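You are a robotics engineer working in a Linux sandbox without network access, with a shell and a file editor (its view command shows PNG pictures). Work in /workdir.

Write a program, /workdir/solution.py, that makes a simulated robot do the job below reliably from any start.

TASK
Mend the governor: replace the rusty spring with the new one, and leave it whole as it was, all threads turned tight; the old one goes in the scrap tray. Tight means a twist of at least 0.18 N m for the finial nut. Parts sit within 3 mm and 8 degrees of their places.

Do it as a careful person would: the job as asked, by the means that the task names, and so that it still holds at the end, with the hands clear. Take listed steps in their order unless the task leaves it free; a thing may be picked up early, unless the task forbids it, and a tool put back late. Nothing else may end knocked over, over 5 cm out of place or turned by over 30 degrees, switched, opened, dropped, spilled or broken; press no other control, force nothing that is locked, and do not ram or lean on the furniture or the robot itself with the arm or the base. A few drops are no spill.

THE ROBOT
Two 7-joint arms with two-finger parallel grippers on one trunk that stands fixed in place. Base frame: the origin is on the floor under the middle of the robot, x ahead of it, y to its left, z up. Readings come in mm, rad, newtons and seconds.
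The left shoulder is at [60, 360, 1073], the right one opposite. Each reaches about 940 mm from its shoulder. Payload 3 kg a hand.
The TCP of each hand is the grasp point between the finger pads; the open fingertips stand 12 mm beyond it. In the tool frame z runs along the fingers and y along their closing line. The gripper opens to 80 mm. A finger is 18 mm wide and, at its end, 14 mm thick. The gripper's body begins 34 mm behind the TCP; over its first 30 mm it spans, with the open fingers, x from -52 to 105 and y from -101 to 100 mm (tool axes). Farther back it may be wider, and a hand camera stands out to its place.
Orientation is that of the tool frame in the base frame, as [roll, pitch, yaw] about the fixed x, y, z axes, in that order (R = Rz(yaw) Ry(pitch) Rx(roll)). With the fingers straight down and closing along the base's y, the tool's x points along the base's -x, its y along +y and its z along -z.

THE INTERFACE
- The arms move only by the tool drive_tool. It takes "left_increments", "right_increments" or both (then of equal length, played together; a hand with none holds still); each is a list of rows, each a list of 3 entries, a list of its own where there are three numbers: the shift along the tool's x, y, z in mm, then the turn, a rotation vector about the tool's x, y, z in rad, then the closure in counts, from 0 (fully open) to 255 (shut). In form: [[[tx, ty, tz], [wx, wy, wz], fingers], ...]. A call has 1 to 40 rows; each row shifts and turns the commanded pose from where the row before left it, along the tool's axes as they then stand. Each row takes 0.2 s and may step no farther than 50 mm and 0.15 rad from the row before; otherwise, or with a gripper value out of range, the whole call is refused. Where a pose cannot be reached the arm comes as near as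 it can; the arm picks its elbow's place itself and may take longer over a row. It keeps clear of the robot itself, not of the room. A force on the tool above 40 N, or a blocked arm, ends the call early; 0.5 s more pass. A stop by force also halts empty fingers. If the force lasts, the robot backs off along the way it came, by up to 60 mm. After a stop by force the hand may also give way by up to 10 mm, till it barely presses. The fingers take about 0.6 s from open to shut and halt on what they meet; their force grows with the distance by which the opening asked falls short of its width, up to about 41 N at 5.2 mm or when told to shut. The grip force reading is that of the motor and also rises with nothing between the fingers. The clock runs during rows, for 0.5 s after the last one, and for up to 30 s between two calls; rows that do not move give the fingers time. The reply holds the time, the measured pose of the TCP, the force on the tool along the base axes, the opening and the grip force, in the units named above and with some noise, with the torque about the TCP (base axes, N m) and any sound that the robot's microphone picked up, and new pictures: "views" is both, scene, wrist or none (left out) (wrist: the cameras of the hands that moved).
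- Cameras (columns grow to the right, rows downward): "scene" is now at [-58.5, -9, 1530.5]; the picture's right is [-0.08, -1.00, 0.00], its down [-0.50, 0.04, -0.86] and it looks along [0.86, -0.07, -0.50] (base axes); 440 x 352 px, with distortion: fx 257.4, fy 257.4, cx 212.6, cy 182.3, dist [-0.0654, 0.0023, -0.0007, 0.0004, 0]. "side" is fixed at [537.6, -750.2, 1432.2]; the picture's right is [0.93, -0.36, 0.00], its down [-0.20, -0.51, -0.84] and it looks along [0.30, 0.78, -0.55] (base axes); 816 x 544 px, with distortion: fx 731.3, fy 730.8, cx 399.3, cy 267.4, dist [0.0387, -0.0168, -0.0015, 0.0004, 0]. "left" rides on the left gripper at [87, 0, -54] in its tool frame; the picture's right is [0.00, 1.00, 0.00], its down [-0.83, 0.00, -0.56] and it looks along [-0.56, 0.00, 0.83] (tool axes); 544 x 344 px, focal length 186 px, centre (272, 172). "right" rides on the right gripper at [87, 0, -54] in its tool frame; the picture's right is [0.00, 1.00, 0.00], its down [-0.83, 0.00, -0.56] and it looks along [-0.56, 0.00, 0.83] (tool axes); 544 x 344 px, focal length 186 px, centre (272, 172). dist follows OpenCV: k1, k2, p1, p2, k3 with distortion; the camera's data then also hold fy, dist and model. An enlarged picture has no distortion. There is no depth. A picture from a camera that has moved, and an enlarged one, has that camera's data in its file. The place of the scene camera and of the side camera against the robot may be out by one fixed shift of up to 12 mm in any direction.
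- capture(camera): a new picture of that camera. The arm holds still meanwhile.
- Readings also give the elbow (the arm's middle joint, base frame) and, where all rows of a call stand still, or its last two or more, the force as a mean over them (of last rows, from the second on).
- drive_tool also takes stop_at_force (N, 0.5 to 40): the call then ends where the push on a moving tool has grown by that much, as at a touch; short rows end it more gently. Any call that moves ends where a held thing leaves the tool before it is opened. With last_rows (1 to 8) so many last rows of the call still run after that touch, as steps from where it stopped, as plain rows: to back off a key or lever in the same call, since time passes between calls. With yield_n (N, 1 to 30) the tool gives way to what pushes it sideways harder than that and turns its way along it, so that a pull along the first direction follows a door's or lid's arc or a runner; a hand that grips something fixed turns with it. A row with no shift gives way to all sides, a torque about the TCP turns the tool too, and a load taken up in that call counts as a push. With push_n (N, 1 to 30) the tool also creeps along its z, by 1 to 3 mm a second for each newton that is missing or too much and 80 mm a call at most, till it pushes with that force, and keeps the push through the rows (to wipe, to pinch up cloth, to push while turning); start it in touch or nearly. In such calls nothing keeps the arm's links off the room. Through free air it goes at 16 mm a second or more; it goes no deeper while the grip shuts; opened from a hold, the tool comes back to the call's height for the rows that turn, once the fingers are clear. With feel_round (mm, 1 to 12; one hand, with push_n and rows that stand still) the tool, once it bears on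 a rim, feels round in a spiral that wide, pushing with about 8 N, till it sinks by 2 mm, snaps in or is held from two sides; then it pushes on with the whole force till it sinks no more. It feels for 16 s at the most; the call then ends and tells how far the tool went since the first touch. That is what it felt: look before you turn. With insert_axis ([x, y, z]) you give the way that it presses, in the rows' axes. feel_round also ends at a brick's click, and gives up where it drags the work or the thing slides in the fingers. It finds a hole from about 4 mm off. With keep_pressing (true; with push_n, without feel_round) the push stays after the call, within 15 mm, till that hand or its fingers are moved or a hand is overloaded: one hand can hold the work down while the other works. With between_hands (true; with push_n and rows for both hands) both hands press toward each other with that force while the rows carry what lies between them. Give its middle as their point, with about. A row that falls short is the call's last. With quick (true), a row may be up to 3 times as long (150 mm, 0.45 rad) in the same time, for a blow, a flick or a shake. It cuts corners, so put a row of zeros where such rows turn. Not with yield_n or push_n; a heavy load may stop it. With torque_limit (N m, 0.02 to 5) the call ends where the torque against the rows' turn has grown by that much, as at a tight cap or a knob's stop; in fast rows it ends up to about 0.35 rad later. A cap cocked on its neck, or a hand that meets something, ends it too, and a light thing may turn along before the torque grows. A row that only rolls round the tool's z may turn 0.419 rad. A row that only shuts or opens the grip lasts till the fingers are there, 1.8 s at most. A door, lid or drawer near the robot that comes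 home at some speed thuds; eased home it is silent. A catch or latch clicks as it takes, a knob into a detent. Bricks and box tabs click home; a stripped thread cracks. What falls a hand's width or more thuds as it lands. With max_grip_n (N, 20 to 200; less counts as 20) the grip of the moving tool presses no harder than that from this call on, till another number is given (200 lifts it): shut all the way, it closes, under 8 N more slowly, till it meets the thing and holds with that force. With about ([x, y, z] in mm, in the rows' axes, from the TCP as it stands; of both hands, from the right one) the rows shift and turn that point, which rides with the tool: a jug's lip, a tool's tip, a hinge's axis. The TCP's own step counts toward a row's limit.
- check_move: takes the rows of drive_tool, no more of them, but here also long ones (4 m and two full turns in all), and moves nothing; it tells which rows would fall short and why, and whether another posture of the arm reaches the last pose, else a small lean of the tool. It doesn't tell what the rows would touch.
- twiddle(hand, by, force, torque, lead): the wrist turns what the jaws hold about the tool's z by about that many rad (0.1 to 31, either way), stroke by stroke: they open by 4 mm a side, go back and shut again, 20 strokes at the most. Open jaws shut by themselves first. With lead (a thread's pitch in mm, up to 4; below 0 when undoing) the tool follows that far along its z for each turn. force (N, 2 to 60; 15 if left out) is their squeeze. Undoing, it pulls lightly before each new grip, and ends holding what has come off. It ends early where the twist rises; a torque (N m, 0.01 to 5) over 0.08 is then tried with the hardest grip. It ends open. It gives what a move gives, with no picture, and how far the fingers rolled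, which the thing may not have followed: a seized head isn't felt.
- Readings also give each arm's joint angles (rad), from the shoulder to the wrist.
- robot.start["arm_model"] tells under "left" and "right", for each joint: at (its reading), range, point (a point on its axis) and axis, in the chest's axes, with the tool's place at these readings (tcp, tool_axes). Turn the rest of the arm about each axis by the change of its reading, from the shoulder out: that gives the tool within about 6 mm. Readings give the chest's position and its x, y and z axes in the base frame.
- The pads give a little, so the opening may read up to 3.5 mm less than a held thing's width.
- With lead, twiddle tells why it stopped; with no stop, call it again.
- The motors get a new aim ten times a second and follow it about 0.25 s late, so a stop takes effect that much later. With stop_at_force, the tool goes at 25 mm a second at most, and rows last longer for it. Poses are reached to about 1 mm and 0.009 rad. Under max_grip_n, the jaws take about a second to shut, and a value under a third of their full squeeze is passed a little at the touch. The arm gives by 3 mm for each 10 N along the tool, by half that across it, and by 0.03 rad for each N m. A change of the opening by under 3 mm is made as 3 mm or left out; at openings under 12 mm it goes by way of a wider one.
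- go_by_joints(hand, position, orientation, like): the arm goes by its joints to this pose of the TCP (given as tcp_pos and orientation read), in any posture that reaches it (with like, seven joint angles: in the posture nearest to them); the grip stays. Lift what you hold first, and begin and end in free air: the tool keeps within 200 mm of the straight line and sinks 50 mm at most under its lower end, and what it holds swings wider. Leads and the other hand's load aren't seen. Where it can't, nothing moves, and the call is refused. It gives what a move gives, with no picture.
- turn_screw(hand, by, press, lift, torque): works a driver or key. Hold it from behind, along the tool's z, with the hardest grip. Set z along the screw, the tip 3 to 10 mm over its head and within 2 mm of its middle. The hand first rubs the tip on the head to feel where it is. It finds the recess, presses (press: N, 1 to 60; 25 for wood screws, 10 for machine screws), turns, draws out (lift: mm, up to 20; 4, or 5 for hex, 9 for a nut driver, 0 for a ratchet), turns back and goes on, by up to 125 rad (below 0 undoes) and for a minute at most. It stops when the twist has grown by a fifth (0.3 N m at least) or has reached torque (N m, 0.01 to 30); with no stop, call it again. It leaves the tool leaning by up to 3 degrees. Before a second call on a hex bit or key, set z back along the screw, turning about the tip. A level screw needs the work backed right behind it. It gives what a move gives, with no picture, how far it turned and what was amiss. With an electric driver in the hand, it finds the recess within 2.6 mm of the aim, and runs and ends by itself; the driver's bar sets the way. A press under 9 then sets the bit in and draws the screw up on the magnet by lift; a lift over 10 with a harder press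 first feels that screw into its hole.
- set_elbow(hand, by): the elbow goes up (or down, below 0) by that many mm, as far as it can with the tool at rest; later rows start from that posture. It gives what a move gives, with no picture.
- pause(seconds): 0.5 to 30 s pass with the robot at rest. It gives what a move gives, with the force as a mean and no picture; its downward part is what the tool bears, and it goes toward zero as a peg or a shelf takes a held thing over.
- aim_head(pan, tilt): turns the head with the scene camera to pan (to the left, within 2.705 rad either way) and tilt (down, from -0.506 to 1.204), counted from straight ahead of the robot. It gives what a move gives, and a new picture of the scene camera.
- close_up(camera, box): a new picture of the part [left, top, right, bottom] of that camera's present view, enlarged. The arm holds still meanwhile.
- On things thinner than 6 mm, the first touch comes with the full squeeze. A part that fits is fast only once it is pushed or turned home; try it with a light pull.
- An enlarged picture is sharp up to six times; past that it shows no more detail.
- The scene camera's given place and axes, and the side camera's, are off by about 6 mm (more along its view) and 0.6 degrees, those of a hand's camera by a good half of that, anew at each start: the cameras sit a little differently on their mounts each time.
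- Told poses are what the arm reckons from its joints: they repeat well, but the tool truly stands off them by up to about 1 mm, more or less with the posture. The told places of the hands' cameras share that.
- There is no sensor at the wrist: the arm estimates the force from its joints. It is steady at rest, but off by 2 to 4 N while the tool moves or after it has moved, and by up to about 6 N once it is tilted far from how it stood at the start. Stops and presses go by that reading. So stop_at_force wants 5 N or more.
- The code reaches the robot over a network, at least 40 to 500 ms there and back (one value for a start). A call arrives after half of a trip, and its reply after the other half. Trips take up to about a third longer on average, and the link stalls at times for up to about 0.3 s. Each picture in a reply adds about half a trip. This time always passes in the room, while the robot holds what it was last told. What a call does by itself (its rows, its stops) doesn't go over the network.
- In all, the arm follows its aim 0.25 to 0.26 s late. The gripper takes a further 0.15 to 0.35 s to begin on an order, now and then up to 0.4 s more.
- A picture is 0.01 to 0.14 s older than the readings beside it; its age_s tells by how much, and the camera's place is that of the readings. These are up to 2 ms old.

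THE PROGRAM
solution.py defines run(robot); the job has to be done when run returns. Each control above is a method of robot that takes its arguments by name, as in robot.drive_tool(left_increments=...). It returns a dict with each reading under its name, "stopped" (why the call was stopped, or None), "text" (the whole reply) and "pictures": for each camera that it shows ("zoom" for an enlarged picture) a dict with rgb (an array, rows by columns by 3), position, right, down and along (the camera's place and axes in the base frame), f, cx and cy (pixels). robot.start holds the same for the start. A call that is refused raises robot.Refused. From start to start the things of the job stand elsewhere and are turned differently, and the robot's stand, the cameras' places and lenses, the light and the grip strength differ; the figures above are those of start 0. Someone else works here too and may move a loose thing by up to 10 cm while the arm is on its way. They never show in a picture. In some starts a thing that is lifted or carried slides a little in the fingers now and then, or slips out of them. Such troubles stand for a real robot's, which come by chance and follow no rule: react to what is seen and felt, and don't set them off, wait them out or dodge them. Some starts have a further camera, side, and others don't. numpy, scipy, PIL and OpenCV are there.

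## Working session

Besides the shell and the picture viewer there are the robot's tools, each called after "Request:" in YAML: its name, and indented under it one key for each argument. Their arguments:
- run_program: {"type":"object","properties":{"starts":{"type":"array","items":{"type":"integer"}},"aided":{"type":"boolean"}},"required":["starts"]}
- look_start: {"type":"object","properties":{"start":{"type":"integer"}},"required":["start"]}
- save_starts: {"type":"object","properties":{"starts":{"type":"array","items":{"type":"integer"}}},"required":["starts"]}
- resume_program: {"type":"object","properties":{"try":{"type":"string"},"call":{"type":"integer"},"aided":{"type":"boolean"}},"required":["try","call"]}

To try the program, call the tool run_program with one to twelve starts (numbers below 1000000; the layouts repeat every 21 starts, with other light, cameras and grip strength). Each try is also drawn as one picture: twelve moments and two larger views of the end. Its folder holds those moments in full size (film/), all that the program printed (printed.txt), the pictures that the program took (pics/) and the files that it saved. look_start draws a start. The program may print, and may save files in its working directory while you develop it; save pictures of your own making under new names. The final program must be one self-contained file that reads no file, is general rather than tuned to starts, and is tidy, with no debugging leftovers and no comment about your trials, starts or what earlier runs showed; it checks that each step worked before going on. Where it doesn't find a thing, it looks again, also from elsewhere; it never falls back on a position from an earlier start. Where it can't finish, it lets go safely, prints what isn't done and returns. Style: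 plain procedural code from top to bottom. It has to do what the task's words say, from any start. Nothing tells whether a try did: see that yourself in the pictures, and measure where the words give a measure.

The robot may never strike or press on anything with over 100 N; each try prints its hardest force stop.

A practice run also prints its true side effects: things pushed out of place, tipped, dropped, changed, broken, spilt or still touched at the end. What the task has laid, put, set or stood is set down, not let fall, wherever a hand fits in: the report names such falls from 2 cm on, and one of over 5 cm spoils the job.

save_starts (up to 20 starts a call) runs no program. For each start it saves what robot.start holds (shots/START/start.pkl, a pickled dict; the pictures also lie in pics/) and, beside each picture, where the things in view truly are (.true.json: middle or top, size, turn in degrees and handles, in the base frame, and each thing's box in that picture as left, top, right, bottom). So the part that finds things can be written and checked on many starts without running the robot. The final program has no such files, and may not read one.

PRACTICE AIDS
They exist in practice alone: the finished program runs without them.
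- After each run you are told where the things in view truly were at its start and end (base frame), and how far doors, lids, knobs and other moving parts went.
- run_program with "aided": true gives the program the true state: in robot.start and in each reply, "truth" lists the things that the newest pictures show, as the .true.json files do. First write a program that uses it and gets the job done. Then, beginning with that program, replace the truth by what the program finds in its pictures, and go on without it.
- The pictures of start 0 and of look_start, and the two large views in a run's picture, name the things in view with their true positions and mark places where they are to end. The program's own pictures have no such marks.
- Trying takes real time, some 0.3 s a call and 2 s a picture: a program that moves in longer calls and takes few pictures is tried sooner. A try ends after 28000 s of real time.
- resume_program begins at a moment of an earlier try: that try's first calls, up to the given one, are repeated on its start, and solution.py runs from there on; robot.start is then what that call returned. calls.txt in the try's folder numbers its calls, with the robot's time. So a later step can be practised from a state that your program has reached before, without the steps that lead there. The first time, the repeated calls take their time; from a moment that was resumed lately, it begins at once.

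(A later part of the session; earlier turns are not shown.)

```bash
cd /workdir && wc -l dev/src/*.py && cat dev/src/60_steps.py
```

```text
   44 dev/src/10_head.py
   53 dev/src/20_geom.py
  121 dev/src/30_arm.py
  110 dev/src/35_model.py
   63 dev/src/40_vision.py
  172 dev/src/42_fit.py
  108 dev/src/44_map.py
  192 dev/src/50_motion.py
  196 dev/src/55_look.py
  511 dev/src/60_steps.py
 1570 total


# ---------------------------------------------------------------- choosing grips and places

def grip_of(tilt, height, back):
    """The hand's pose in the part's frame."""
    return hand_pose(UP * height, 0, tilt) @ pose_at(-back * UP)


def grips_of(name):
    """The part's grips, first with the hand's camera on top, then with the hand turned over."""
    return [grip_of(*numbers) @ pose_at(turn=roll * UP) for roll, numbers in product((0, np.pi), THINGS[name].grips)]


def opening_for(name):
    return 2 * THINGS[name].radius + 15


def rise_from(job, pose):
    """How far a part has to go straight up from this pose to be free."""
    return job.bench + SPINDLE_TIP + 14 - pose[2, 3] if on_spindle(job, pose) else 30.0


def holds(job, name, poses, grip):
    """Those of the part's poses in which the hand can have it by this grip, the roomiest first."""
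    gone = [other for other, pose in job.places.items()
            if on_spindle(job, pose) and THINGS[other].seat >= THINGS[name].seat]
    hands = [pose @ grip for pose in poses]
    return [poses[i] for i in ranked(job, hands, opening_for(name), solids(job, name, *gone), rise_from(job, poses[0]))]


def seats(job, name, grip):
    """The poses in which this grip lets the working hand seat the part; the nut is turned from above."""
    if job.hand != job.main or (name == "nut" and grip[2, 2] > -0.99):
        return []
    return holds(job, name, alike(name, seat_of(job, name)), grip)


def can_roll(name, place):
    """Springs and sleeve roll when they lie, and either of their ends can then be the top."""
    return THINGS[name].rests == (0, 90) and tilt_of(place) > 60


def grasps(job, name, place, grips):
    """Yields the part's pose at this place with one of the grips that takes it there."""
    poses = alike(name, place)
    if can_roll(name, place):
        poses += alike(name, place @ pose_at(UP * THINGS[name].length, (np.pi, 0, 0)))
    for grip in grips:
        for pose in holds(job, name, poses, grip)[:9:3]:
            yield pose, grip


def true_grasps(job, name):
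    """Yields the grasps for the part where it is, those first with which it can be seated."""
    others = []
    for pose, grip in grasps(job, name, job.places[name], grips_of(name)):
        if seats(job, name, grip):
            yield pose, grip
        elif not on_spindle(job, pose):
            others.append((pose, grip))
    yield from others


def hands_at(point, opening):
    """Hand poses at the point with every heading, upright and leaning every way, and their fingertips' corners."""
    leans = np.vstack([(0, 0, 0)] + [ring(np.radians(lean), 0, 36) for lean in (8, 14, 20, 26, 32, 38, 44)])
    hands = np.array([pose_at(point, lean) for lean in leans])[:, None] @ [
        hand_pose((0, 0, 0), heading, 0) for heading in range(0, 360, 15)]
    hands = hands.reshape(-1, 4, 4)
    corners = box_corners(finger_boxes(opening)[::2]).reshape(-1, 3)
    return hands, corners @ hands[:, :3, :3].transpose(0, 2, 1) + point


def rough_grasps(job, name):
    """Yields pinches from any side, the head by its highest ball; they serve only to move the part."""
    place = job.places[name]
    cores = carried(place, BALL_CENTRES if name == "head" else shape_of(name)[0][0].mean(0)[None])
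    hands, tips = hands_at(cores[cores[:, 2].argmax()], WIDE)
    back = np.maximum((tips[..., 2].min(1) - lowest_of(name, place) - 2.5) / hands[:, 2, 2], 0)
    usable = (back < 10) & (np.abs(hands[:, 2, 1]) < 0.45) & (not on_spindle(job, place))
    if name == "head":
        usable &= np.abs(hands[:, :3, 1] @ place[:3, 2]) < 0.4
    for aside in (0, 5, -5) if usable.any() else ():
        near = [hand @ pose_at((aside, 0, -distance)) for hand, distance in zip(hands[usable], back[usable])]
        for i in ranked(job, near, WIDE, solids(job), 30, -back[usable] / 8)[:15:3]:
            yield place, np.linalg.inv(place) @ near[i]


def shifts_to_room(job, name):
    """Free ways for the part over the bench, first those after which it can be taken.

    A part that can roll goes only along its axis or across it.
    """
    place, things = job.places[name], solids(job, name)
    solid, middle = solid_of(name, place), middle_of(name, place)
    ways = carried(pose_at(turn=UP * bearing(place[:3, 2])), ring(1, 0, 4 if can_roll(name, place) else 12))
    cells, rated = bench_cells(job), []
    for length, forward in product((90, 55, 30, 15), ways):
        shift = length * forward
        gaps = [gap_between(solid + [*forward * part, 0], things) for part in np.arange(length, 10, -10)]
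        bare = job.bare.ravel()[np.linalg.norm(cells - middle - shift, axis=2).argmin()]
        if min(gaps) > -1 and (bare > 25 or length < 40):
            there = SimpleNamespace(**{**vars(job), "places": {**job.places, name: shifted(place, shift)}})
            taken = next(chain(true_grasps(there, name), rough_grasps(there, name)), None) is not None
            rated.append((100 * taken + min(gaps[0], 40) + 15 * forward @ toward_shoulder(job, middle), shift))
    return [shift for _, shift in sorted(rated, key=lambda pair: -pair[0])]


def pushes(job, name):
    """Yields the shut hand's first and last pose for a push, and the length of its rows.

    Where the hand can't follow a part that rolls, a short, brisk, rising stroke sets it rolling.
    """
    place, things = job.places[name], solids(job, name)
    solid, middle = solid_of(name, place), middle_of(name, place)
    hands, tips = hands_at(middle, 0)
    offsets = np.column_stack([-12 * hands[:, :2, 2], lowest_of(name, place) + 3 - tips[..., 2].min(1)])
    for shift in shifts_to_room(job, name):
        length = np.linalg.norm(shift)
        forward = shift / length
        behind = (solid[:, :3] @ forward - solid[:, 3]).min() - 6 - ((tips + offsets[:, None]) @ forward).max(1)
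        starts = [shifted(hand, offset) for hand, offset in zip(hands, offsets + np.outer(behind, forward))]
        strokes = [((6 + length) * forward, 6)]
        rolls = can_roll(name, place) and abs(forward @ place[:3, 2]) < 0.1
        if rolls and length > 60 and np.linalg.norm(middle + 2 * shift - job.stand[:3, 3]) < 210:
            strokes += [(run * (forward + 1.05 * UP), 50) for run in (19, 18, 17, 15)]
        for stroke, stride in strokes:
            for i in ranked(job, [shifted(start, stroke) for start in starts], 0, things, 30)[:20]:
                end = shifted(starts[i], stroke)
                if all(ranked(job, [pose], 0, things, 30) for pose in way(starts[i], end, 15)):
                    yield starts[i], end, stride
                    break


def parking_spots(job, name):
    """Bare spots near the governor, the best first.

    They leave room for the head and round the new spring, and lie apart from those that this part has had.
    """
    cells, bare = bench_cells(job)[::4, ::4].reshape(-1, 3), job.bare[::4, ::4].ravel()
    size = 38 if name == "head" else 14
    distance = np.linalg.norm(cells - job.stand[:3, 3], axis=1)
    usable = (bare > size + 4) & (distance > 75) & (distance < 200)
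    cells, bare, distance = cells[usable], bare[usable] - size, distance[usable]
    taken, wanted = solids(job, name), [job.tall, balls_at(job.tried_spots, 40)]
    if name == "nut" and on_spindle(job, job.places.get("head", job.stand)):
        wanted += [balls_at(spot + 20 * UP, 45) for spot in parking_spots(job, "head")[:1]]
    if not on_spindle(job, job.places.get("new spring", seat_of(job, "new spring"))):
        room = lattice([-20, 20], np.arange(-90, 91, 30), [-60, -110, -160, -210])
        wanted += [balls_at(carried(pose @ grip, room), 25)
                   for pose, grip in islice(true_grasps(job, "new spring"), 1)]
    free, spare = (np.array([gap_between(balls_at(cell + 20 * UP, size), balls) for cell in cells])
                   for balls in (taken, np.vstack(wanted)))
    reach = np.linalg.norm((cells - job.arms[job.main].points[0])[:, :2], axis=1)
    merit = (np.minimum(bare, 30) + np.minimum(free, 45) + 2 * np.minimum(spare, 20)
             - 0.1 * distance - 0.3 * np.maximum(np.abs(reach - 600) - 80, 0))
    return [cells[i] for i in np.argsort(-merit) if free[i] > 8]


def leavings(job, name, spot, tilt):
    """The poses in which the held part can be let down on the spot, tilted away from the hand."""
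    grip = np.linalg.inv(job.in_hand)
    hanging = [resting(name, spot + 4 * UP, heading, np.copysign(tilt, grip[0, 2])) for heading in range(0, 360, 10)]
    return [shifted(pose, -4 * UP) for pose in holds(job, name, hanging, grip)[:4:3]]


def parking_poses(job, name):
    """Yields poses in which to leave the held part, as upright as can be.

    First come those from which it can be seated, then those from which it can be set more upright.
    """
    hand, part, spots = job.hand, THINGS[name], parking_spots(job, name)
    tilts = [tilt_of(held_pose(job))] if job.rough else [0, part.lean / 2, part.lean, *part.rests[1:]]
    take_arm(job, job.main)
    seating = [grip for grip in grips_of(name) if seats(job, name, grip)]
    take_arm(job, hand)
    for aim, tilt, spot in product(("seat", "right", None), tilts, spots[:40:2] + spots[40:200:8]):
        grips = seating if aim == "seat" else [grip_of(*numbers) for numbers in part.grips if numbers[0] < tilt + 5]
        for pose in leavings(job, name, spot, tilt):
            settled = pose if tilt > part.lean else resting(name, spot, np.degrees(bearing(pose[:3, 0])), 0)
            take_arm(job, job.main)
            useful = aim is None or next(grasps(job, name, settled, grips), None)
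            take_arm(job, hand)
            if useful:
                yield pose


def tray_poses(job, name):
    """Yields poses in the middle of the tray, the part leaning no more than the hand needs."""
    for tilt in (14, 30, 50, 90):
        yield from leavings(job, name, job.places["tray"][:3, 3] + 4 * UP, tilt)


# ---------------------------------------------------------------- handling the parts

def held_pose(job):
    return tool_pose(job) @ job.in_hand


def holding(job):
    """Tells whether the part is still between the fingers; if it is gone, they open."""
    if job.held:
        width = reading(job, "grip_width")
        if not (12 < width < WIDE - 4 if job.rough else abs(width - 2 * THINGS[job.held].radius) < 4):
            print(f"The {job.held} is not in the fingers.")
            job.held, job.lost_over_spindle = None, np.linalg.norm((held_pose(job) - job.stand)[:2, 3]) < 40
            set_opening(job, WIDE if job.rough else 40)
    return job.held is not None


def rise(job, height, **options):
    return move_straight(job, shifted(tool_pose(job), height * UP), **options)


def hover_for(job, hand):
    """Where the hand waits before and after this pose: back along its fingers or, for lack of room, above it."""
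    back = hand @ pose_at(-HOVER * UP)
    return back if ranked(job, [back], float(reading(job, "grip_width")), solids(job), 1) else shifted(hand, HOVER * UP)


def back_off(job):
    move_straight(job, hover_for(job, tool_pose(job)), 12)


def let_go(job):
    """Opens and backs off. A part that was let go leaning has to be found anew, any other is looked at."""
    name, pose, job.held = job.held, held_pose(job), None
    set_opening(job, opening_for(name))
    back_off(job)
    job.lost_over_spindle = on_spindle(job, pose)
    if tilt_of(pose) < 6 and not job.rough:
        job.places[name] = pose
        confirm(job, name)


def spin_to_middle(job):
    """The turn of the upright hand that brings its wrist to the middle of its range."""
    return (job.arm.limits[6].mean() - reading(job, "joint angles")[6]) * np.sign(job.arm.axes[6, 2])


def turn_nut(job, angle, **options):
    """Turns the nut down (up, if below 0) by this angle at most, the hand keeping level with it.

    Ends holding it, and tells whether the twist stopped it.
    """
    height, turned = held_pose(job)[2, 3] - job.bench, 0.0
    for _ in range(8):
        reply = call(job, "twiddle", hand=job.hand, by=min(max(angle, -12.5), 12.5),
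                     lead=PITCH if angle > 0 else -PITCH, **options)
        if reading(job, "grip_width") < 2 * THINGS["nut"].radius + 3:
            break
        job.arm.closure = closure_for(opening_for("nut"))
        turned += reply["fingers rolled"]
        foot = np.clip(height - turned * PITCH / (2 * np.pi), THINGS["nut"].seat, THINGS["nut"].seat + THREAD)
        grip, spin = grip_of(*THINGS["nut"].grips[0]), spin_to_middle(job)
        level = pose_at(job.stand[:3, 3] + foot * UP, UP * (spin_of(tool_pose(job)) + spin)) @ grip
        drive(job, rows_along(job, way(tool_pose(job), level, 5, spin)))
        lift_elbow(job)
        job.in_hand = np.linalg.inv(grip)
        if reply["stopped"] or turned / angle > 0.9:
            break
    set_opening(job, 0)
    return "torque" in (reply["stopped"] or "")


def nudge(job, name):
    """Pushes a part that no hand can take toward more room; either way it then has to be found anew."""
    for _ in able_arms(job, pushes, name) if not on_spindle(job, job.places[name]) else ():
        set_opening(job, 0)
        for start, end, stride in islice(pushes(job, name), 6):
            if travel(job, shifted(start, 30 * UP), start):
                if not move_straight(job, start, 4, stop_at_force=8):
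                    move_straight(job, end, stride)
                move_straight(job, shifted(tool_pose(job), 30 * UP + 0.1 * (start - end)[:3, 3]))
                del job.places[name]
                job.lost_over_spindle = False
                return
    job.misses, job.lost_over_spindle = job.misses + 1, on_spindle(job, job.places.pop(name))
    if job.misses > 3:
        raise RuntimeError(f"neither hand finds a way to the {name}")


def approach(job, name):
    """Brings a hand to hover before the part and returns the grip; after misses it passes over the best."""
    for job.rough, ways, opening in ((False, true_grasps, opening_for(name)), (True, rough_grasps, WIDE)):
        for _ in able_arms(job, ways, name):
            if job.hand == job.helper and not learn_eye(job, name):
                return None
            set_opening(job, opening)
            choices = islice(ways(job, name), 15)
            for pose, grip in chain(list(islice(choices, job.misses + 1))[::-1], choices):
                if travel(job, hover_for(job, pose @ grip), pose @ grip):
                    job.places[name] = pose
                    return grip
    nudge(job, name)
    return None


def pick(job, name):
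    """Tries to take the part and to lift it free; a nut on its thread is unscrewed first."""
    unwind(job)
    grip = approach(job, name)
    if grip is None:
        return
    if not on_spindle(job, job.places[name]) and not confirm(job, name):
        job.misses += 1
        return
    move_straight(job, hover_for(job, job.places[name] @ grip))
    pose = job.places.pop(name)
    move_straight(job, pose @ grip, 6, stop_at_force=8)
    miss = (np.linalg.inv(tool_pose(job)) @ pose @ grip)[:3, 3]
    if np.linalg.norm(miss) < 4:
        set_opening(job, 0)
        job.held, job.in_hand = name, shifted(np.linalg.inv(grip), miss * [1, 0, 1])
    if not holding(job):
        job.misses, job.lost_over_spindle = job.misses + 1, on_spindle(job, pose)
        back_off(job)
        return
    if name == "nut" and on_spindle(job, pose) and (job.misses or height_over_seat(job, name, pose) < THREAD - 2):
        turn_nut(job, -65, force=22)
    goal = pose[2, 3] + rise_from(job, pose)
    for _ in range(3):
        if not holding(job) or not rise(job, goal - held_pose(job)[2, 3], stride=10, stop_at_force=15):
            return
    job.misses += 1
    if holding(job):
        let_go(job)


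def check_grip(job):
    """Looks how the part sits between the fingers, and tells whether that is much as it was."""
    tool, pose = tool_pose(job), held_pose(job)
    views = [look(job, middle_of(job.held, pose), 20 + span_of(job.held))]
    seen, found = best_pose(job.held, views, [pose], [1.5, 0, 1.5, 0, 0.05, 0], tool[:3, :3])
    if found < SURE:
        swivels = [tool @ pose_at(turn=(0, angle, 0)) @ job.in_hand for angle in np.linspace(-0.8, 0.8, 9)]
        swivelled, better = best_pose(job.held, views, swivels, [2, 0, 2, 0, 0.15, 0], tool[:3, :3])
        if better > SURE + 0.2:
            seen, found = swivelled, better
    if found < SURE - 0.15:
        return True
    job.in_hand = np.linalg.inv(tool) @ seen
    return seen[:3, 2] @ pose[:3, 2] > 0.99


def carry(job, goals):
    """Brings the held part over the first of these poses that it can reach, and returns that one."""
    for goal in islice(goals, 12):
        above, grip = shifted(goal, UP * rise_from(job, goal)), np.linalg.inv(job.in_hand)
        arrived = travel(job, above @ grip, goal @ grip)
        if not holding(job) or (arrived and not job.rough and not check_grip(job)):
            return None
        if arrived:
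            move_straight(job, above @ np.linalg.inv(job.in_hand))
            return goal if holding(job) else None
    return None


def lower(job, goal):
    """Lets the held part down till it bears on something; returns how high over the goal it is then."""
    for _ in range(3):
        before = held_pose(job)[2, 3] - goal[2, 3]
        rise(job, -before - 4, stride=3, stop_at_force=6)
        after = held_pose(job)[2, 3] - goal[2, 3]
        if not holding(job) or after < 2 or before - after < 2:
            break
    return after


def set_down(job, goals):
    """Sets the held part down at one of these poses; where something is in the way, it notes that."""
    goal = carry(job, goals)
    if goal is None:
        return
    job.tried_spots.append(goal[:3, 3])
    height = lower(job, goal)
    if holding(job) and height > (25 if job.rough else 8):
        job.bare = np.minimum(job.bare, np.linalg.norm((bench_cells(job) - goal[:3, 3])[..., :2], axis=2) - 20)
        rise(job, 30)
    elif holding(job):
        let_go(job)


def feel_for_hole(job):
    down = tool_pose(job)[:3, :3].T @ -UP
    drive(job, [[[0, 0, 0], [0, 0, 0], job.arm.closure]] * 3, push_n=8, feel_round=4, insert_axis=down.tolist())


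def tighten(job):
    """Starts the gripped nut under a light press, screws it down and gives it a last, firmer turn.

    Tells whether it then stands the twist.
    """
    rolls = [-0.15] * int(spin_to_middle(job) / 0.15) + [0.15] * 15
    drive(job, [[[0, 0, 0], [0, 0, roll], job.arm.closure] for roll in rolls], push_n=6)
    for _ in range(3):
        for angle, force, torque in ((52, 22, TWIST), (0.6, 60, 1.4 * TWIST), (0.3, 60, TWIST)):
            stands = holding(job) and turn_nut(job, angle, force=force, torque=torque)
        if stands:
            break
    return stands


def put_on_spindle(job, name):
    """Lets the held part down the spindle to its seat, or the nut onto its thread and screws it down."""
    goal = carry(job, seats(job, name, np.linalg.inv(job.in_hand))[::2])
    if goal is None:
        return
    if name == "nut":
        goal = shifted(goal, UP * THREAD)
    for _ in range(5):
        height = lower(job, goal)
        if height < 1.5 or not holding(job):
            break
        feel_for_hole(job)
        if held_pose(job)[2, 3] > goal[2, 3] + height - 1 or not on_spindle(job, held_pose(job)):
            break
    off = (held_pose(job) - goal)[:3, 3]
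    if holding(job) and (off[2] > (2 if name == "nut" else 8) or np.linalg.norm(off[:2]) > 6):
        rise(job, rise_from(job, goal) - off[2], stride=10, stop_at_force=15)
        return
    if holding(job) and name == "nut":
        job.tight = tighten(job)
    if holding(job):
        let_go(job)


def put_in_tray(job, name):
    """Makes sure where the tray is, and sets the held part down in it."""
    tray = job.places["tray"]
    pose, found = best_pose("tray", two_views(job, "tray", middle_of("tray", tray), 215), [tray], [6, 6, 0, 0, 0, 0.1])
    if found > SURE:
        job.places["tray"] = pose
    else:
        job.lost_over_spindle = False
        find(job, "tray")
    if holding(job):
        set_down(job, tray_poses(job, name))


def has_arrived(job, name, target):
    pose = job.places[name]
    if target == "bench":
        return not on_spindle(job, pose)
    if target == "tray":
        local = carried(np.linalg.inv(job.places["tray"]), middle_of(name, pose))
        return (np.abs(local) < TRAY - [10, 10, 0]).all()
    turn = np.degrees(bearing(pose[:3, 0]) - bearing(seat_of(job, name)[:3, 0]))
    if not on_spindle(job, pose) or (name == "head" and abs(wrapped(turn, 120)) > 4.5):
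        return False
    height = abs(height_over_seat(job, name, pose))
    return height < 3 and job.tight if name == "nut" else height < 4.5


def bring(job, name, target):
    """Gets the part to the bench, the tray or the spindle. If its grip doesn't serve, it is put down and taken anew."""
    job.misses, job.tried_spots, tries = 0, [], 0
    for _ in range(30):
        if not holding(job):
            if name not in job.places:
                change_arm(job, job.main)
                find(job, name)
            if has_arrived(job, name, target):
                return
            pick(job, name)
            tries = 3 if job.rough else 0
        elif target == "tray" and tries < 3:
            put_in_tray(job, name)
            tries += 1
        elif target == "spindle" and tries < 3 and seats(job, name, np.linalg.inv(job.in_hand)):
            put_on_spindle(job, name)
            tries += 1
        else:
            set_down(job, parking_poses(job, name))
    raise RuntimeError(f"the {name} doesn't get to the {target}")


def give_up(job):
    """Sets down what the hand still holds: on a bare spot, or else right where it is."""
    if holding(job):
        set_down(job, parking_poses(job, job.held))
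    if holding(job):
        lower(job, job.stand)
    if holding(job):
        let_go(job)


# ---------------------------------------------------------------- the job

def run(robot):
    hands = ("left", "right")
    job = SimpleNamespace(robot=robot, readings=robot.start,
                          arms={hand: arm_model(robot.start, hand) for hand in hands},
                          eyes={hand: eye_of(robot.start, hand) for hand in hands},
                          stand=pose_at(), tall=np.zeros((0, 4)), clutter=np.zeros((0, 4)), places={},
                          tried_spots=[], held=None, rough=False, tight=False, lost_over_spindle=False)
    steps = [("nut", "bench"), ("head", "bench"), ("sleeve", "bench"), ("rusty spring", "tray"),
             ("new spring", "spindle"), ("sleeve", "spindle"), ("head", "spindle"), ("nut", "spindle")]
    try:
        views = find_governor(job)
        find(job, "tray", views)
        find(job, "new spring", views)
        while steps:
            bring(job, *steps[0])
            del steps[0]
        print("The governor is mended.")
    except (RuntimeError, robot.Refused) as trouble:
        print(f"Stopped: {trouble}. Not done:", ", ".join(f"{name} to the {target}" for name, target in steps))
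        give_up(job)
    rest_arm(job)
```

```bash
cd /workdir && cat dev/src/10_head.py dev/src/20_geom.py dev/src/30_arm.py dev/src/35_model.py
```

```text
"""Mends the governor: the rusty spring comes out, the new one goes in, the nut is turned tight.

Lengths are in mm, forces in N. A pose is a 4x4 matrix in the base frame. A part's own frame
has its origin in the middle of its foot and z along its bore.
"""
from contextlib import suppress
from itertools import chain, islice, product
from types import SimpleNamespace

import cv2
import numpy as np
from scipy import ndimage
from scipy.spatial import cKDTree
from scipy.spatial.transform import Rotation

UP = np.array([0.0, 0.0, 1.0])

# The things of the job. seat: the height of the foot over the bench when assembled; radius: where
# the fingers take it; period: the turn after which it looks the same; rests: the tilts at which it
# can lie; lean: the tilt from which it still drops back on its foot; grips: the hand's tilt against
# the bore, the height taken, and how far the hand stays back.
SPRING = dict(seat=72, length=27, radius=10.8, period=0, rests=(0, 90), lean=14,
              grips=[(50, 25, 0), (57, 25, 0), (80, 18, 7), (70, 19, 7), (90, 18, 7), (60, 19, 7), (50, 19, 7),
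                     (0, 25, 0), (12, 25, 0), (22, 25, 0), (35, 25, 0)])
THINGS = {
    "rusty spring": SimpleNamespace(colour="copper", **SPRING),
    "new spring": SimpleNamespace(colour="blue", **SPRING),
    "sleeve": SimpleNamespace(colour="copper", seat=100, length=20, radius=12.8, period=0, rests=(0, 90), lean=30,
                              grips=[(48, 20, 0), (80, 11, 5), (65, 12, 5), (48, 13, 6), (90, 10, 5), (0, 18, 0),
                                     (25, 18, 0)]),
    "head": SimpleNamespace(colour="brass", seat=120, length=52, radius=12.0, period=120, rests=(0, 60, 111), lean=14,
                            grips=[(0, 53, 0), (25, 51, 0), (50, 49, 2), (70, 48, 5), (80, 47, 5), (90, 47, 5)]),
    "nut": SimpleNamespace(colour="brass", seat=172, length=26, radius=13.5, period=0, rests=(0, 90, 132), lean=44,
                           grips=[(0, 14, 0), (20, 12, 3), (42, 8, 7), (65, 6, 5), (80, 6, 5), (90, 6, 5),
                                  (110, 6, 5), (132, 6, 5)]),
    "tray": SimpleNamespace(colour="red", length=23, radius=65.0, period=180, rests=(0,)),
}
SPINDLE_TIP = 182       # over the bench
PITCH, THREAD = 1.25, 7   # of the nut's thread, and how far the nut goes down it
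TWIST = 0.2             # N m that the nut has to stand
HOVER = 45              # the hand stands back by this much for its last look at a part
WIDE = 44               # the opening for a rough pinch
SURE = 0.6              # so much of a model's outline has to be seen for the thing to count as found
HUES = {"brass": (30, 52), "copper": (12, 31), "warm": (14, 52), "red": (-14, 12), "blue": (200, 232)}


# ---------------------------------------------------------------- geometry

def pose_at(place=(0, 0, 0), turn=(0, 0, 0)):
    pose = np.eye(4)
    pose[:3, :3] = Rotation.from_rotvec(turn).as_matrix()
    pose[:3, 3] = place
    return pose


def carried(pose, points):
    """The points of a thing that stands at this pose."""
    return points @ pose[:3, :3].T + pose[:3, 3]


def shifted(pose, shift):
    moved = pose.copy()
    moved[:3, 3] += shift
    return moved


def hand_pose(place, heading, tilt):
    """The tool with its camera toward the heading and its fingers leaning that way (degrees)."""
    turned = pose_at(place, UP * np.radians(heading))
    return turned @ pose_at(turn=(0, -np.radians(tilt), 0)) @ pose_at(turn=(np.pi, 0, 0))


def leaning(axis):
    """The shortest turn that takes the vertical to this axis."""
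    normal = np.cross(UP, axis)
    return normal / (np.linalg.norm(normal) + 1e-12) * np.arctan2(np.linalg.norm(normal), axis[2])


def tilt_of(pose):
    return np.degrees(np.arccos(np.clip(pose[2, 2], -1, 1)))


def bearing(vectors):
    return np.arctan2(vectors[..., 1], vectors[..., 0])


def wrapped(angle, period=2 * np.pi):
    return (angle + period / 2) % period - period / 2


def ring(radius, height, count=24):
    angles = np.arange(count) * 2 * np.pi / count
    return np.column_stack([radius * np.cos(angles), radius * np.sin(angles), np.full(count, height)])


def lattice(*axes):
    return np.stack(np.meshgrid(*axes, indexing="ij"), axis=-1).astype(float)


# ---------------------------------------------------------------- the arm, and what it could hit

# The hand without its fingers, as boxes in the tool frame: lowest corner, highest corner.
HAND_BOXES = np.array([
    [[-21, -102, -45], [21, 102, -35]],
    [[-24, -102, -65], [24, 102, -45]],
    [[-28, -102, -90], [28, 102, -65]],
    [[-32, -102, -120], [32, 102, -90]],
    [[-52, -18, -84], [0, 18, -48]],
    [[29, -8, -100], [58, 8, -78]],
    [[58, -8, -90], [83, 8, -70]],
    [[77, -13, -72], [90, 13, -59]],
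    [[85, -13, -85], [101, 13, -53]],
    [[98, -13, -77], [111, 13, -64]],
], float)
CORNERS = np.array(list(product((0, 1), repeat=3)))


def finger_boxes(opening):
    half = opening / 2
    boxes = np.array([[[-9, half, -8], [9, half + 14, 12]], [[-11, half, -34], [11, half + 24, -8]]])
    return np.concatenate([boxes, np.sort(boxes * [1, -1, 1], axis=1)])


def box_corners(boxes):
    return boxes[:, CORNERS, [0, 1, 2]]


def arm_model(start, hand):
    """The joints' axes and the tool at the start readings, in the base frame."""
    model = start["arm_model"][hand]
    chest = pose_at(start["chest position"])
    chest[:3, :3] = np.transpose(start["chest axes"])
    tool = pose_at(model["tcp"])
    tool[:3, :3] = np.transpose(model["tool_axes"])
    axes = np.array(model["axis"]) @ chest[:3, :3].T
    return SimpleNamespace(at=np.array(model["at"]), limits=np.array(model["range"]), tool=chest @ tool, closure=0,
                           points=carried(chest, np.array(model["point"])),
                           axes=axes / np.linalg.norm(axes, axis=1, keepdims=True))


def arm_chain(arm, joints):
    """Tool poses, joint places and joint axes for rows of joint angles."""
    moved = np.tile(np.eye(4), (len(joints), 1, 1))
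    points, axes = [], []
    for point, axis, angle in zip(arm.points, arm.axes, (joints - arm.at).T):
        points.append(moved[:, :3, :3] @ point + moved[:, :3, 3])
        axes.append(moved[:, :3, :3] @ axis)
        step = np.tile(np.eye(4), (len(joints), 1, 1))
        step[:, :3, :3] = Rotation.from_rotvec(np.outer(angle, axis)).as_matrix()
        step[:, :3, 3] = point - step[:, :3, :3] @ point
        moved = moved @ step
    return moved @ arm.tool, np.stack(points, 1), np.stack(axes, 1)


def postures(arm, poses, joints, rounds=30, easing=0.7):
    """Joint angles for tool poses, found from the given ones, and how much room they leave (rad)."""
    middle, half = arm.limits.mean(1), np.ptp(arm.limits, axis=1) / 2
    for turn in range(rounds):
        tools, points, axes = arm_chain(arm, joints)
        twist = Rotation.from_matrix(poses[:, :3, :3] @ tools[:, :3, :3].transpose(0, 2, 1)).as_rotvec()
        error = np.hstack([(poses[:, :3, 3] - tools[:, :3, 3]) / 300, twist])
        rates = np.dstack([np.cross(axes, tools[:, None, :3, 3] - points) / 300, axes])
        inverse = rates @ np.linalg.inv(rates.transpose(0, 2, 1) @ rates + 1e-3 * np.eye(6))
        ease = -0.3 * ((joints - middle) / half) ** 9 - 0.1 * joints * [0, 0, 1, 0, 0, 0, 0]
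        ease *= turn < easing * rounds
        step = ease + np.einsum("nij,nj->ni", inverse, error - np.einsum("nij,ni->nj", rates, ease))
        step *= np.minimum(1, 0.4 / (np.abs(step).max(1, keepdims=True) + 1e-9))
        joints = np.clip(joints + step, *arm.limits.T)
    room = (half - np.abs(joints - middle)) - [0, 0, 0, 0.45, 0, 0, 0]
    return joints, np.where(np.linalg.norm(error, axis=1) < 0.005, room.min(1), -1.0)


def natural_postures(arm, poses):
    """The same with the elbow up: the start posture, swung toward each pose and rolled to it."""
    swing = bearing(poses[:, :3, 3] - arm.points[0]) - bearing(arm.tool[:3, 3] - arm.points[0])
    roll = np.array([spin_of(pose) for pose in poses]) - spin_of(arm.tool) - swing
    joints = np.tile(arm.at, (len(poses), 1))
    joints[:, 0] += swing * np.sign(arm.axes[0, 2])
    middle = arm.limits[6].mean()
    joints[:, 6] = middle + wrapped(joints[:, 6] + roll * np.sign(arm.axes[6, 2]) - middle)
    return postures(arm, poses, joints)


def spin_of(pose):
    """The heading that the tool's x would have with the fingers brought straight down."""
    x_axis = Rotation.from_rotvec(-leaning(-pose[:3, 2])).apply(pose[:3, 0])
    return bearing(x_axis)


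def box_gap(boxes, balls):
    outside = np.maximum(boxes[:, None, 0] - balls[:, :3], balls[:, :3] - boxes[:, None, 1])
    return (np.linalg.norm(np.maximum(outside, 0), axis=2) - balls[:, 3]).min(initial=99.0)


def rod_gap(start, end, radius, balls):
    along = np.clip((balls[:, :3] - start) @ (end - start) / ((end - start) @ (end - start)), 0, 1)
    distance = np.linalg.norm(balls[:, :3] - start - np.outer(along, end - start), axis=1)
    return (distance - balls[:, 3]).min(initial=199.0) - radius


def clearances(job, pose, joints, opening, solids):
    """How far fingers, hand and forearm stay beyond their safety margins; below 0 is too near."""
    def near(balls):
        local = np.column_stack([carried(np.linalg.inv(pose), balls[:, :3]), balls[:, 3]])
        return local[(np.abs(local[:, :3] - [30, 0, -55]) - local[:, 3:] < [115, 135, 100]).all(1)]

    def over_bench(boxes):
        return carried(pose, box_corners(boxes))[..., 2].min() - job.bench

    fingers, things = finger_boxes(opening), near(solids)
    _, (points,), (axes,) = arm_chain(job.arm, joints[None])
    wrist, flange = points[5], carried(pose, np.array([[0, 0, -130.0], [0, 0, -240.0]]))
    rods = [(flange[0], flange[1], 47), (points[6], wrist, 50), (wrist, points[3], 62),
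            (wrist - 80 * axes[5], wrist + 80 * axes[5], 50)]
    return np.array([box_gap(fingers, things) - 1.5, 10 * (over_bench(fingers) - 1),
                     box_gap(HAND_BOXES, things) - 3, box_gap(HAND_BOXES, near(job.clutter)) - 3,
                     over_bench(HAND_BOXES) - 6, min(rod_gap(*rod, solids) for rod in rods) - 3,
                     min(min(rod[0][2], rod[1][2]) - rod[2] for rod in rods) - job.bench - 20])


# ---------------------------------------------------------------- the things on the bench

BALL_CENTRES = ring(28.0, 20.0, 3) * [-1, 1, 1]      # of the head, whose x axis points between two balls
BALL_RADIUS = 9.1
PULLEY_HEIGHT = 53
BOLTS = lattice([-39, 39], [-29, 29], [11]).reshape(-1, 3)
TRAY = np.array([50.5, 65.2, 23.0])                  # half width, half length, height


def drum(radius, bottom, top):
    return np.vstack([ring(radius, bottom, 48), ring(radius, top, 48)])


def globe(centre, radius):
    return centre + np.vstack([ring(radius * np.cos(a), radius * np.sin(a)) for a in np.linspace(-1.45, 1.45, 13)])


def shape_of(name):
    """The convex pieces that have the thing's colour, and its other pieces."""
    if name == "tray":
        corners = lattice([-1, 1], [-1, 1], [0]).reshape(-1, 1, 3)
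        rims = [corners * (TRAY - 9) + ring(radius, height) for radius, height in ((8, 0), (9, TRAY[2]))]
        return [np.reshape(rims, (-1, 3))], []
    if name == "head":
        hubs = [drum(13, 0, 6), drum(7, 6, 40), drum(12, 40, 52)]
        return [globe(centre, BALL_RADIUS) for centre in BALL_CENTRES], hubs
    if name == "nut":
        return [drum(13.3, 0, 12), np.vstack([ring(3, 16), ring(5.1, 20), ring(0.8, 26)])], [drum(8, 12, 14)]
    return [drum(THINGS[name].radius, 0, THINGS[name].length)], []


def middle_of(name, pose):
    return carried(pose, UP * THINGS[name].length / 2)


def lowest_of(name, pose):
    return carried(pose, np.vstack(sum(shape_of(name), [])))[:, 2].min()


def resting(name, spot, heading, tilt):
    """The pose of a thing that rests on the spot, tilted toward the heading (degrees)."""
    pose = pose_at(turn=UP * np.radians(heading)) @ pose_at(turn=(0, np.radians(tilt), 0))
    return shifted(pose, spot - [*middle_of(name, pose)[:2], lowest_of(name, pose)])


def seat_of(job, name):
    """The part's pose in the whole governor."""
    return job.stand @ pose_at(UP * THINGS[name].seat, UP * np.radians(30))


def height_over_seat(job, name, pose):
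    return pose[2, 3] - job.bench - THINGS[name].seat


def alike(name, pose):
    """The poses in which the part would take up the same room, its bore pointing the same way."""
    return [pose @ pose_at(turn=UP * np.radians(angle)) for angle in range(0, 360, THINGS[name].period or 10)]


def on_spindle(job, pose):
    return np.linalg.norm((pose - job.stand)[:2, 3]) < 8 and pose[2, 3] > job.bench + 60


def balls_at(points, radius):
    points = np.reshape(points, (-1, 3))
    return np.column_stack([points, np.full(len(points), radius)])


def solid_of(name, pose):
    if name == "tray":
        grid = lattice(np.linspace(-1, 1, 15), np.linspace(-1, 1, 19), [1]) * (TRAY - [3, 3, 1])
        return balls_at(carried(pose, np.vstack([*grid[[0, -1], :, 0], *grid[:, [0, -1], 0]])), 3.0)
    part = THINGS[name]
    heights = np.arange(4, 14 if name == "nut" else part.length, 6.0)
    rim = np.vstack([ring(part.radius - 4, height, 8) for height in heights])
    balls = [balls_at(carried(pose, rim), 4.0), balls_at(carried(pose, UP * (part.length - 5)), 5.0)]
    if name == "head":
        balls.append(balls_at(carried(pose, BALL_CENTRES), BALL_RADIUS))
    return np.vstack(balls)


def stand_solid(stand):
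    """Base plate, bolts, pedestal, gear, pulley and spindle; the stand's x points at the pulley."""
    pulley = np.vstack([ring(13, reach, 10)[:, [2, 0, 1]] + PULLEY_HEIGHT * UP for reach in (48, 55)])
    pedestal = np.vstack([ring(*level, 14) for level in ((17, 9), (14, 26), (13, 36), (13, 46), (12, 67))])
    shapes = [(lattice(np.linspace(-44, 44, 15), np.linspace(-34, 34, 12), [4]), 4), (pedestal, 5),
              (BOLTS - 2 * UP, 6), (lattice([20, 32], [0], [40, 53]), 10), (pulley, 6),
              (lattice([0], [0], np.arange(72, SPINDLE_TIP - 3, 3)), 4)]
    return np.vstack([balls_at(carried(stand, points), radius) for points, radius in shapes])


def solids(job, *without):
    """All that is known to stand on the bench, and the other arm's column, as rows of x, y, z and radius."""
    loose = [solid_of(name, pose) for name, pose in job.places.items() if name not in without]
    column = job.arm.points[0] * [1, -1, 1] - np.outer(np.arange(0, 301, 60), UP)
    return np.vstack([job.tall, stand_solid(job.stand), balls_at(column, 115), *loose])


def known_pieces(job):
    """Convex pieces that cover the governor's column and the parts whose places are known."""
    pieces = [carried(job.stand, drum(19, 8, 72)), carried(job.stand, drum(4, 72, SPINDLE_TIP))]
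    for name, pose in job.places.items():
        pieces += [carried(pose, piece) for piece in sum(shape_of(name), []) if name != "tray"]
    return pieces


def gap_between(balls, others):
    return (np.linalg.norm(balls[:, None, :3] - others[:, :3], axis=2) - balls[:, 3:] - others[:, 3]).min(initial=99.0)
```

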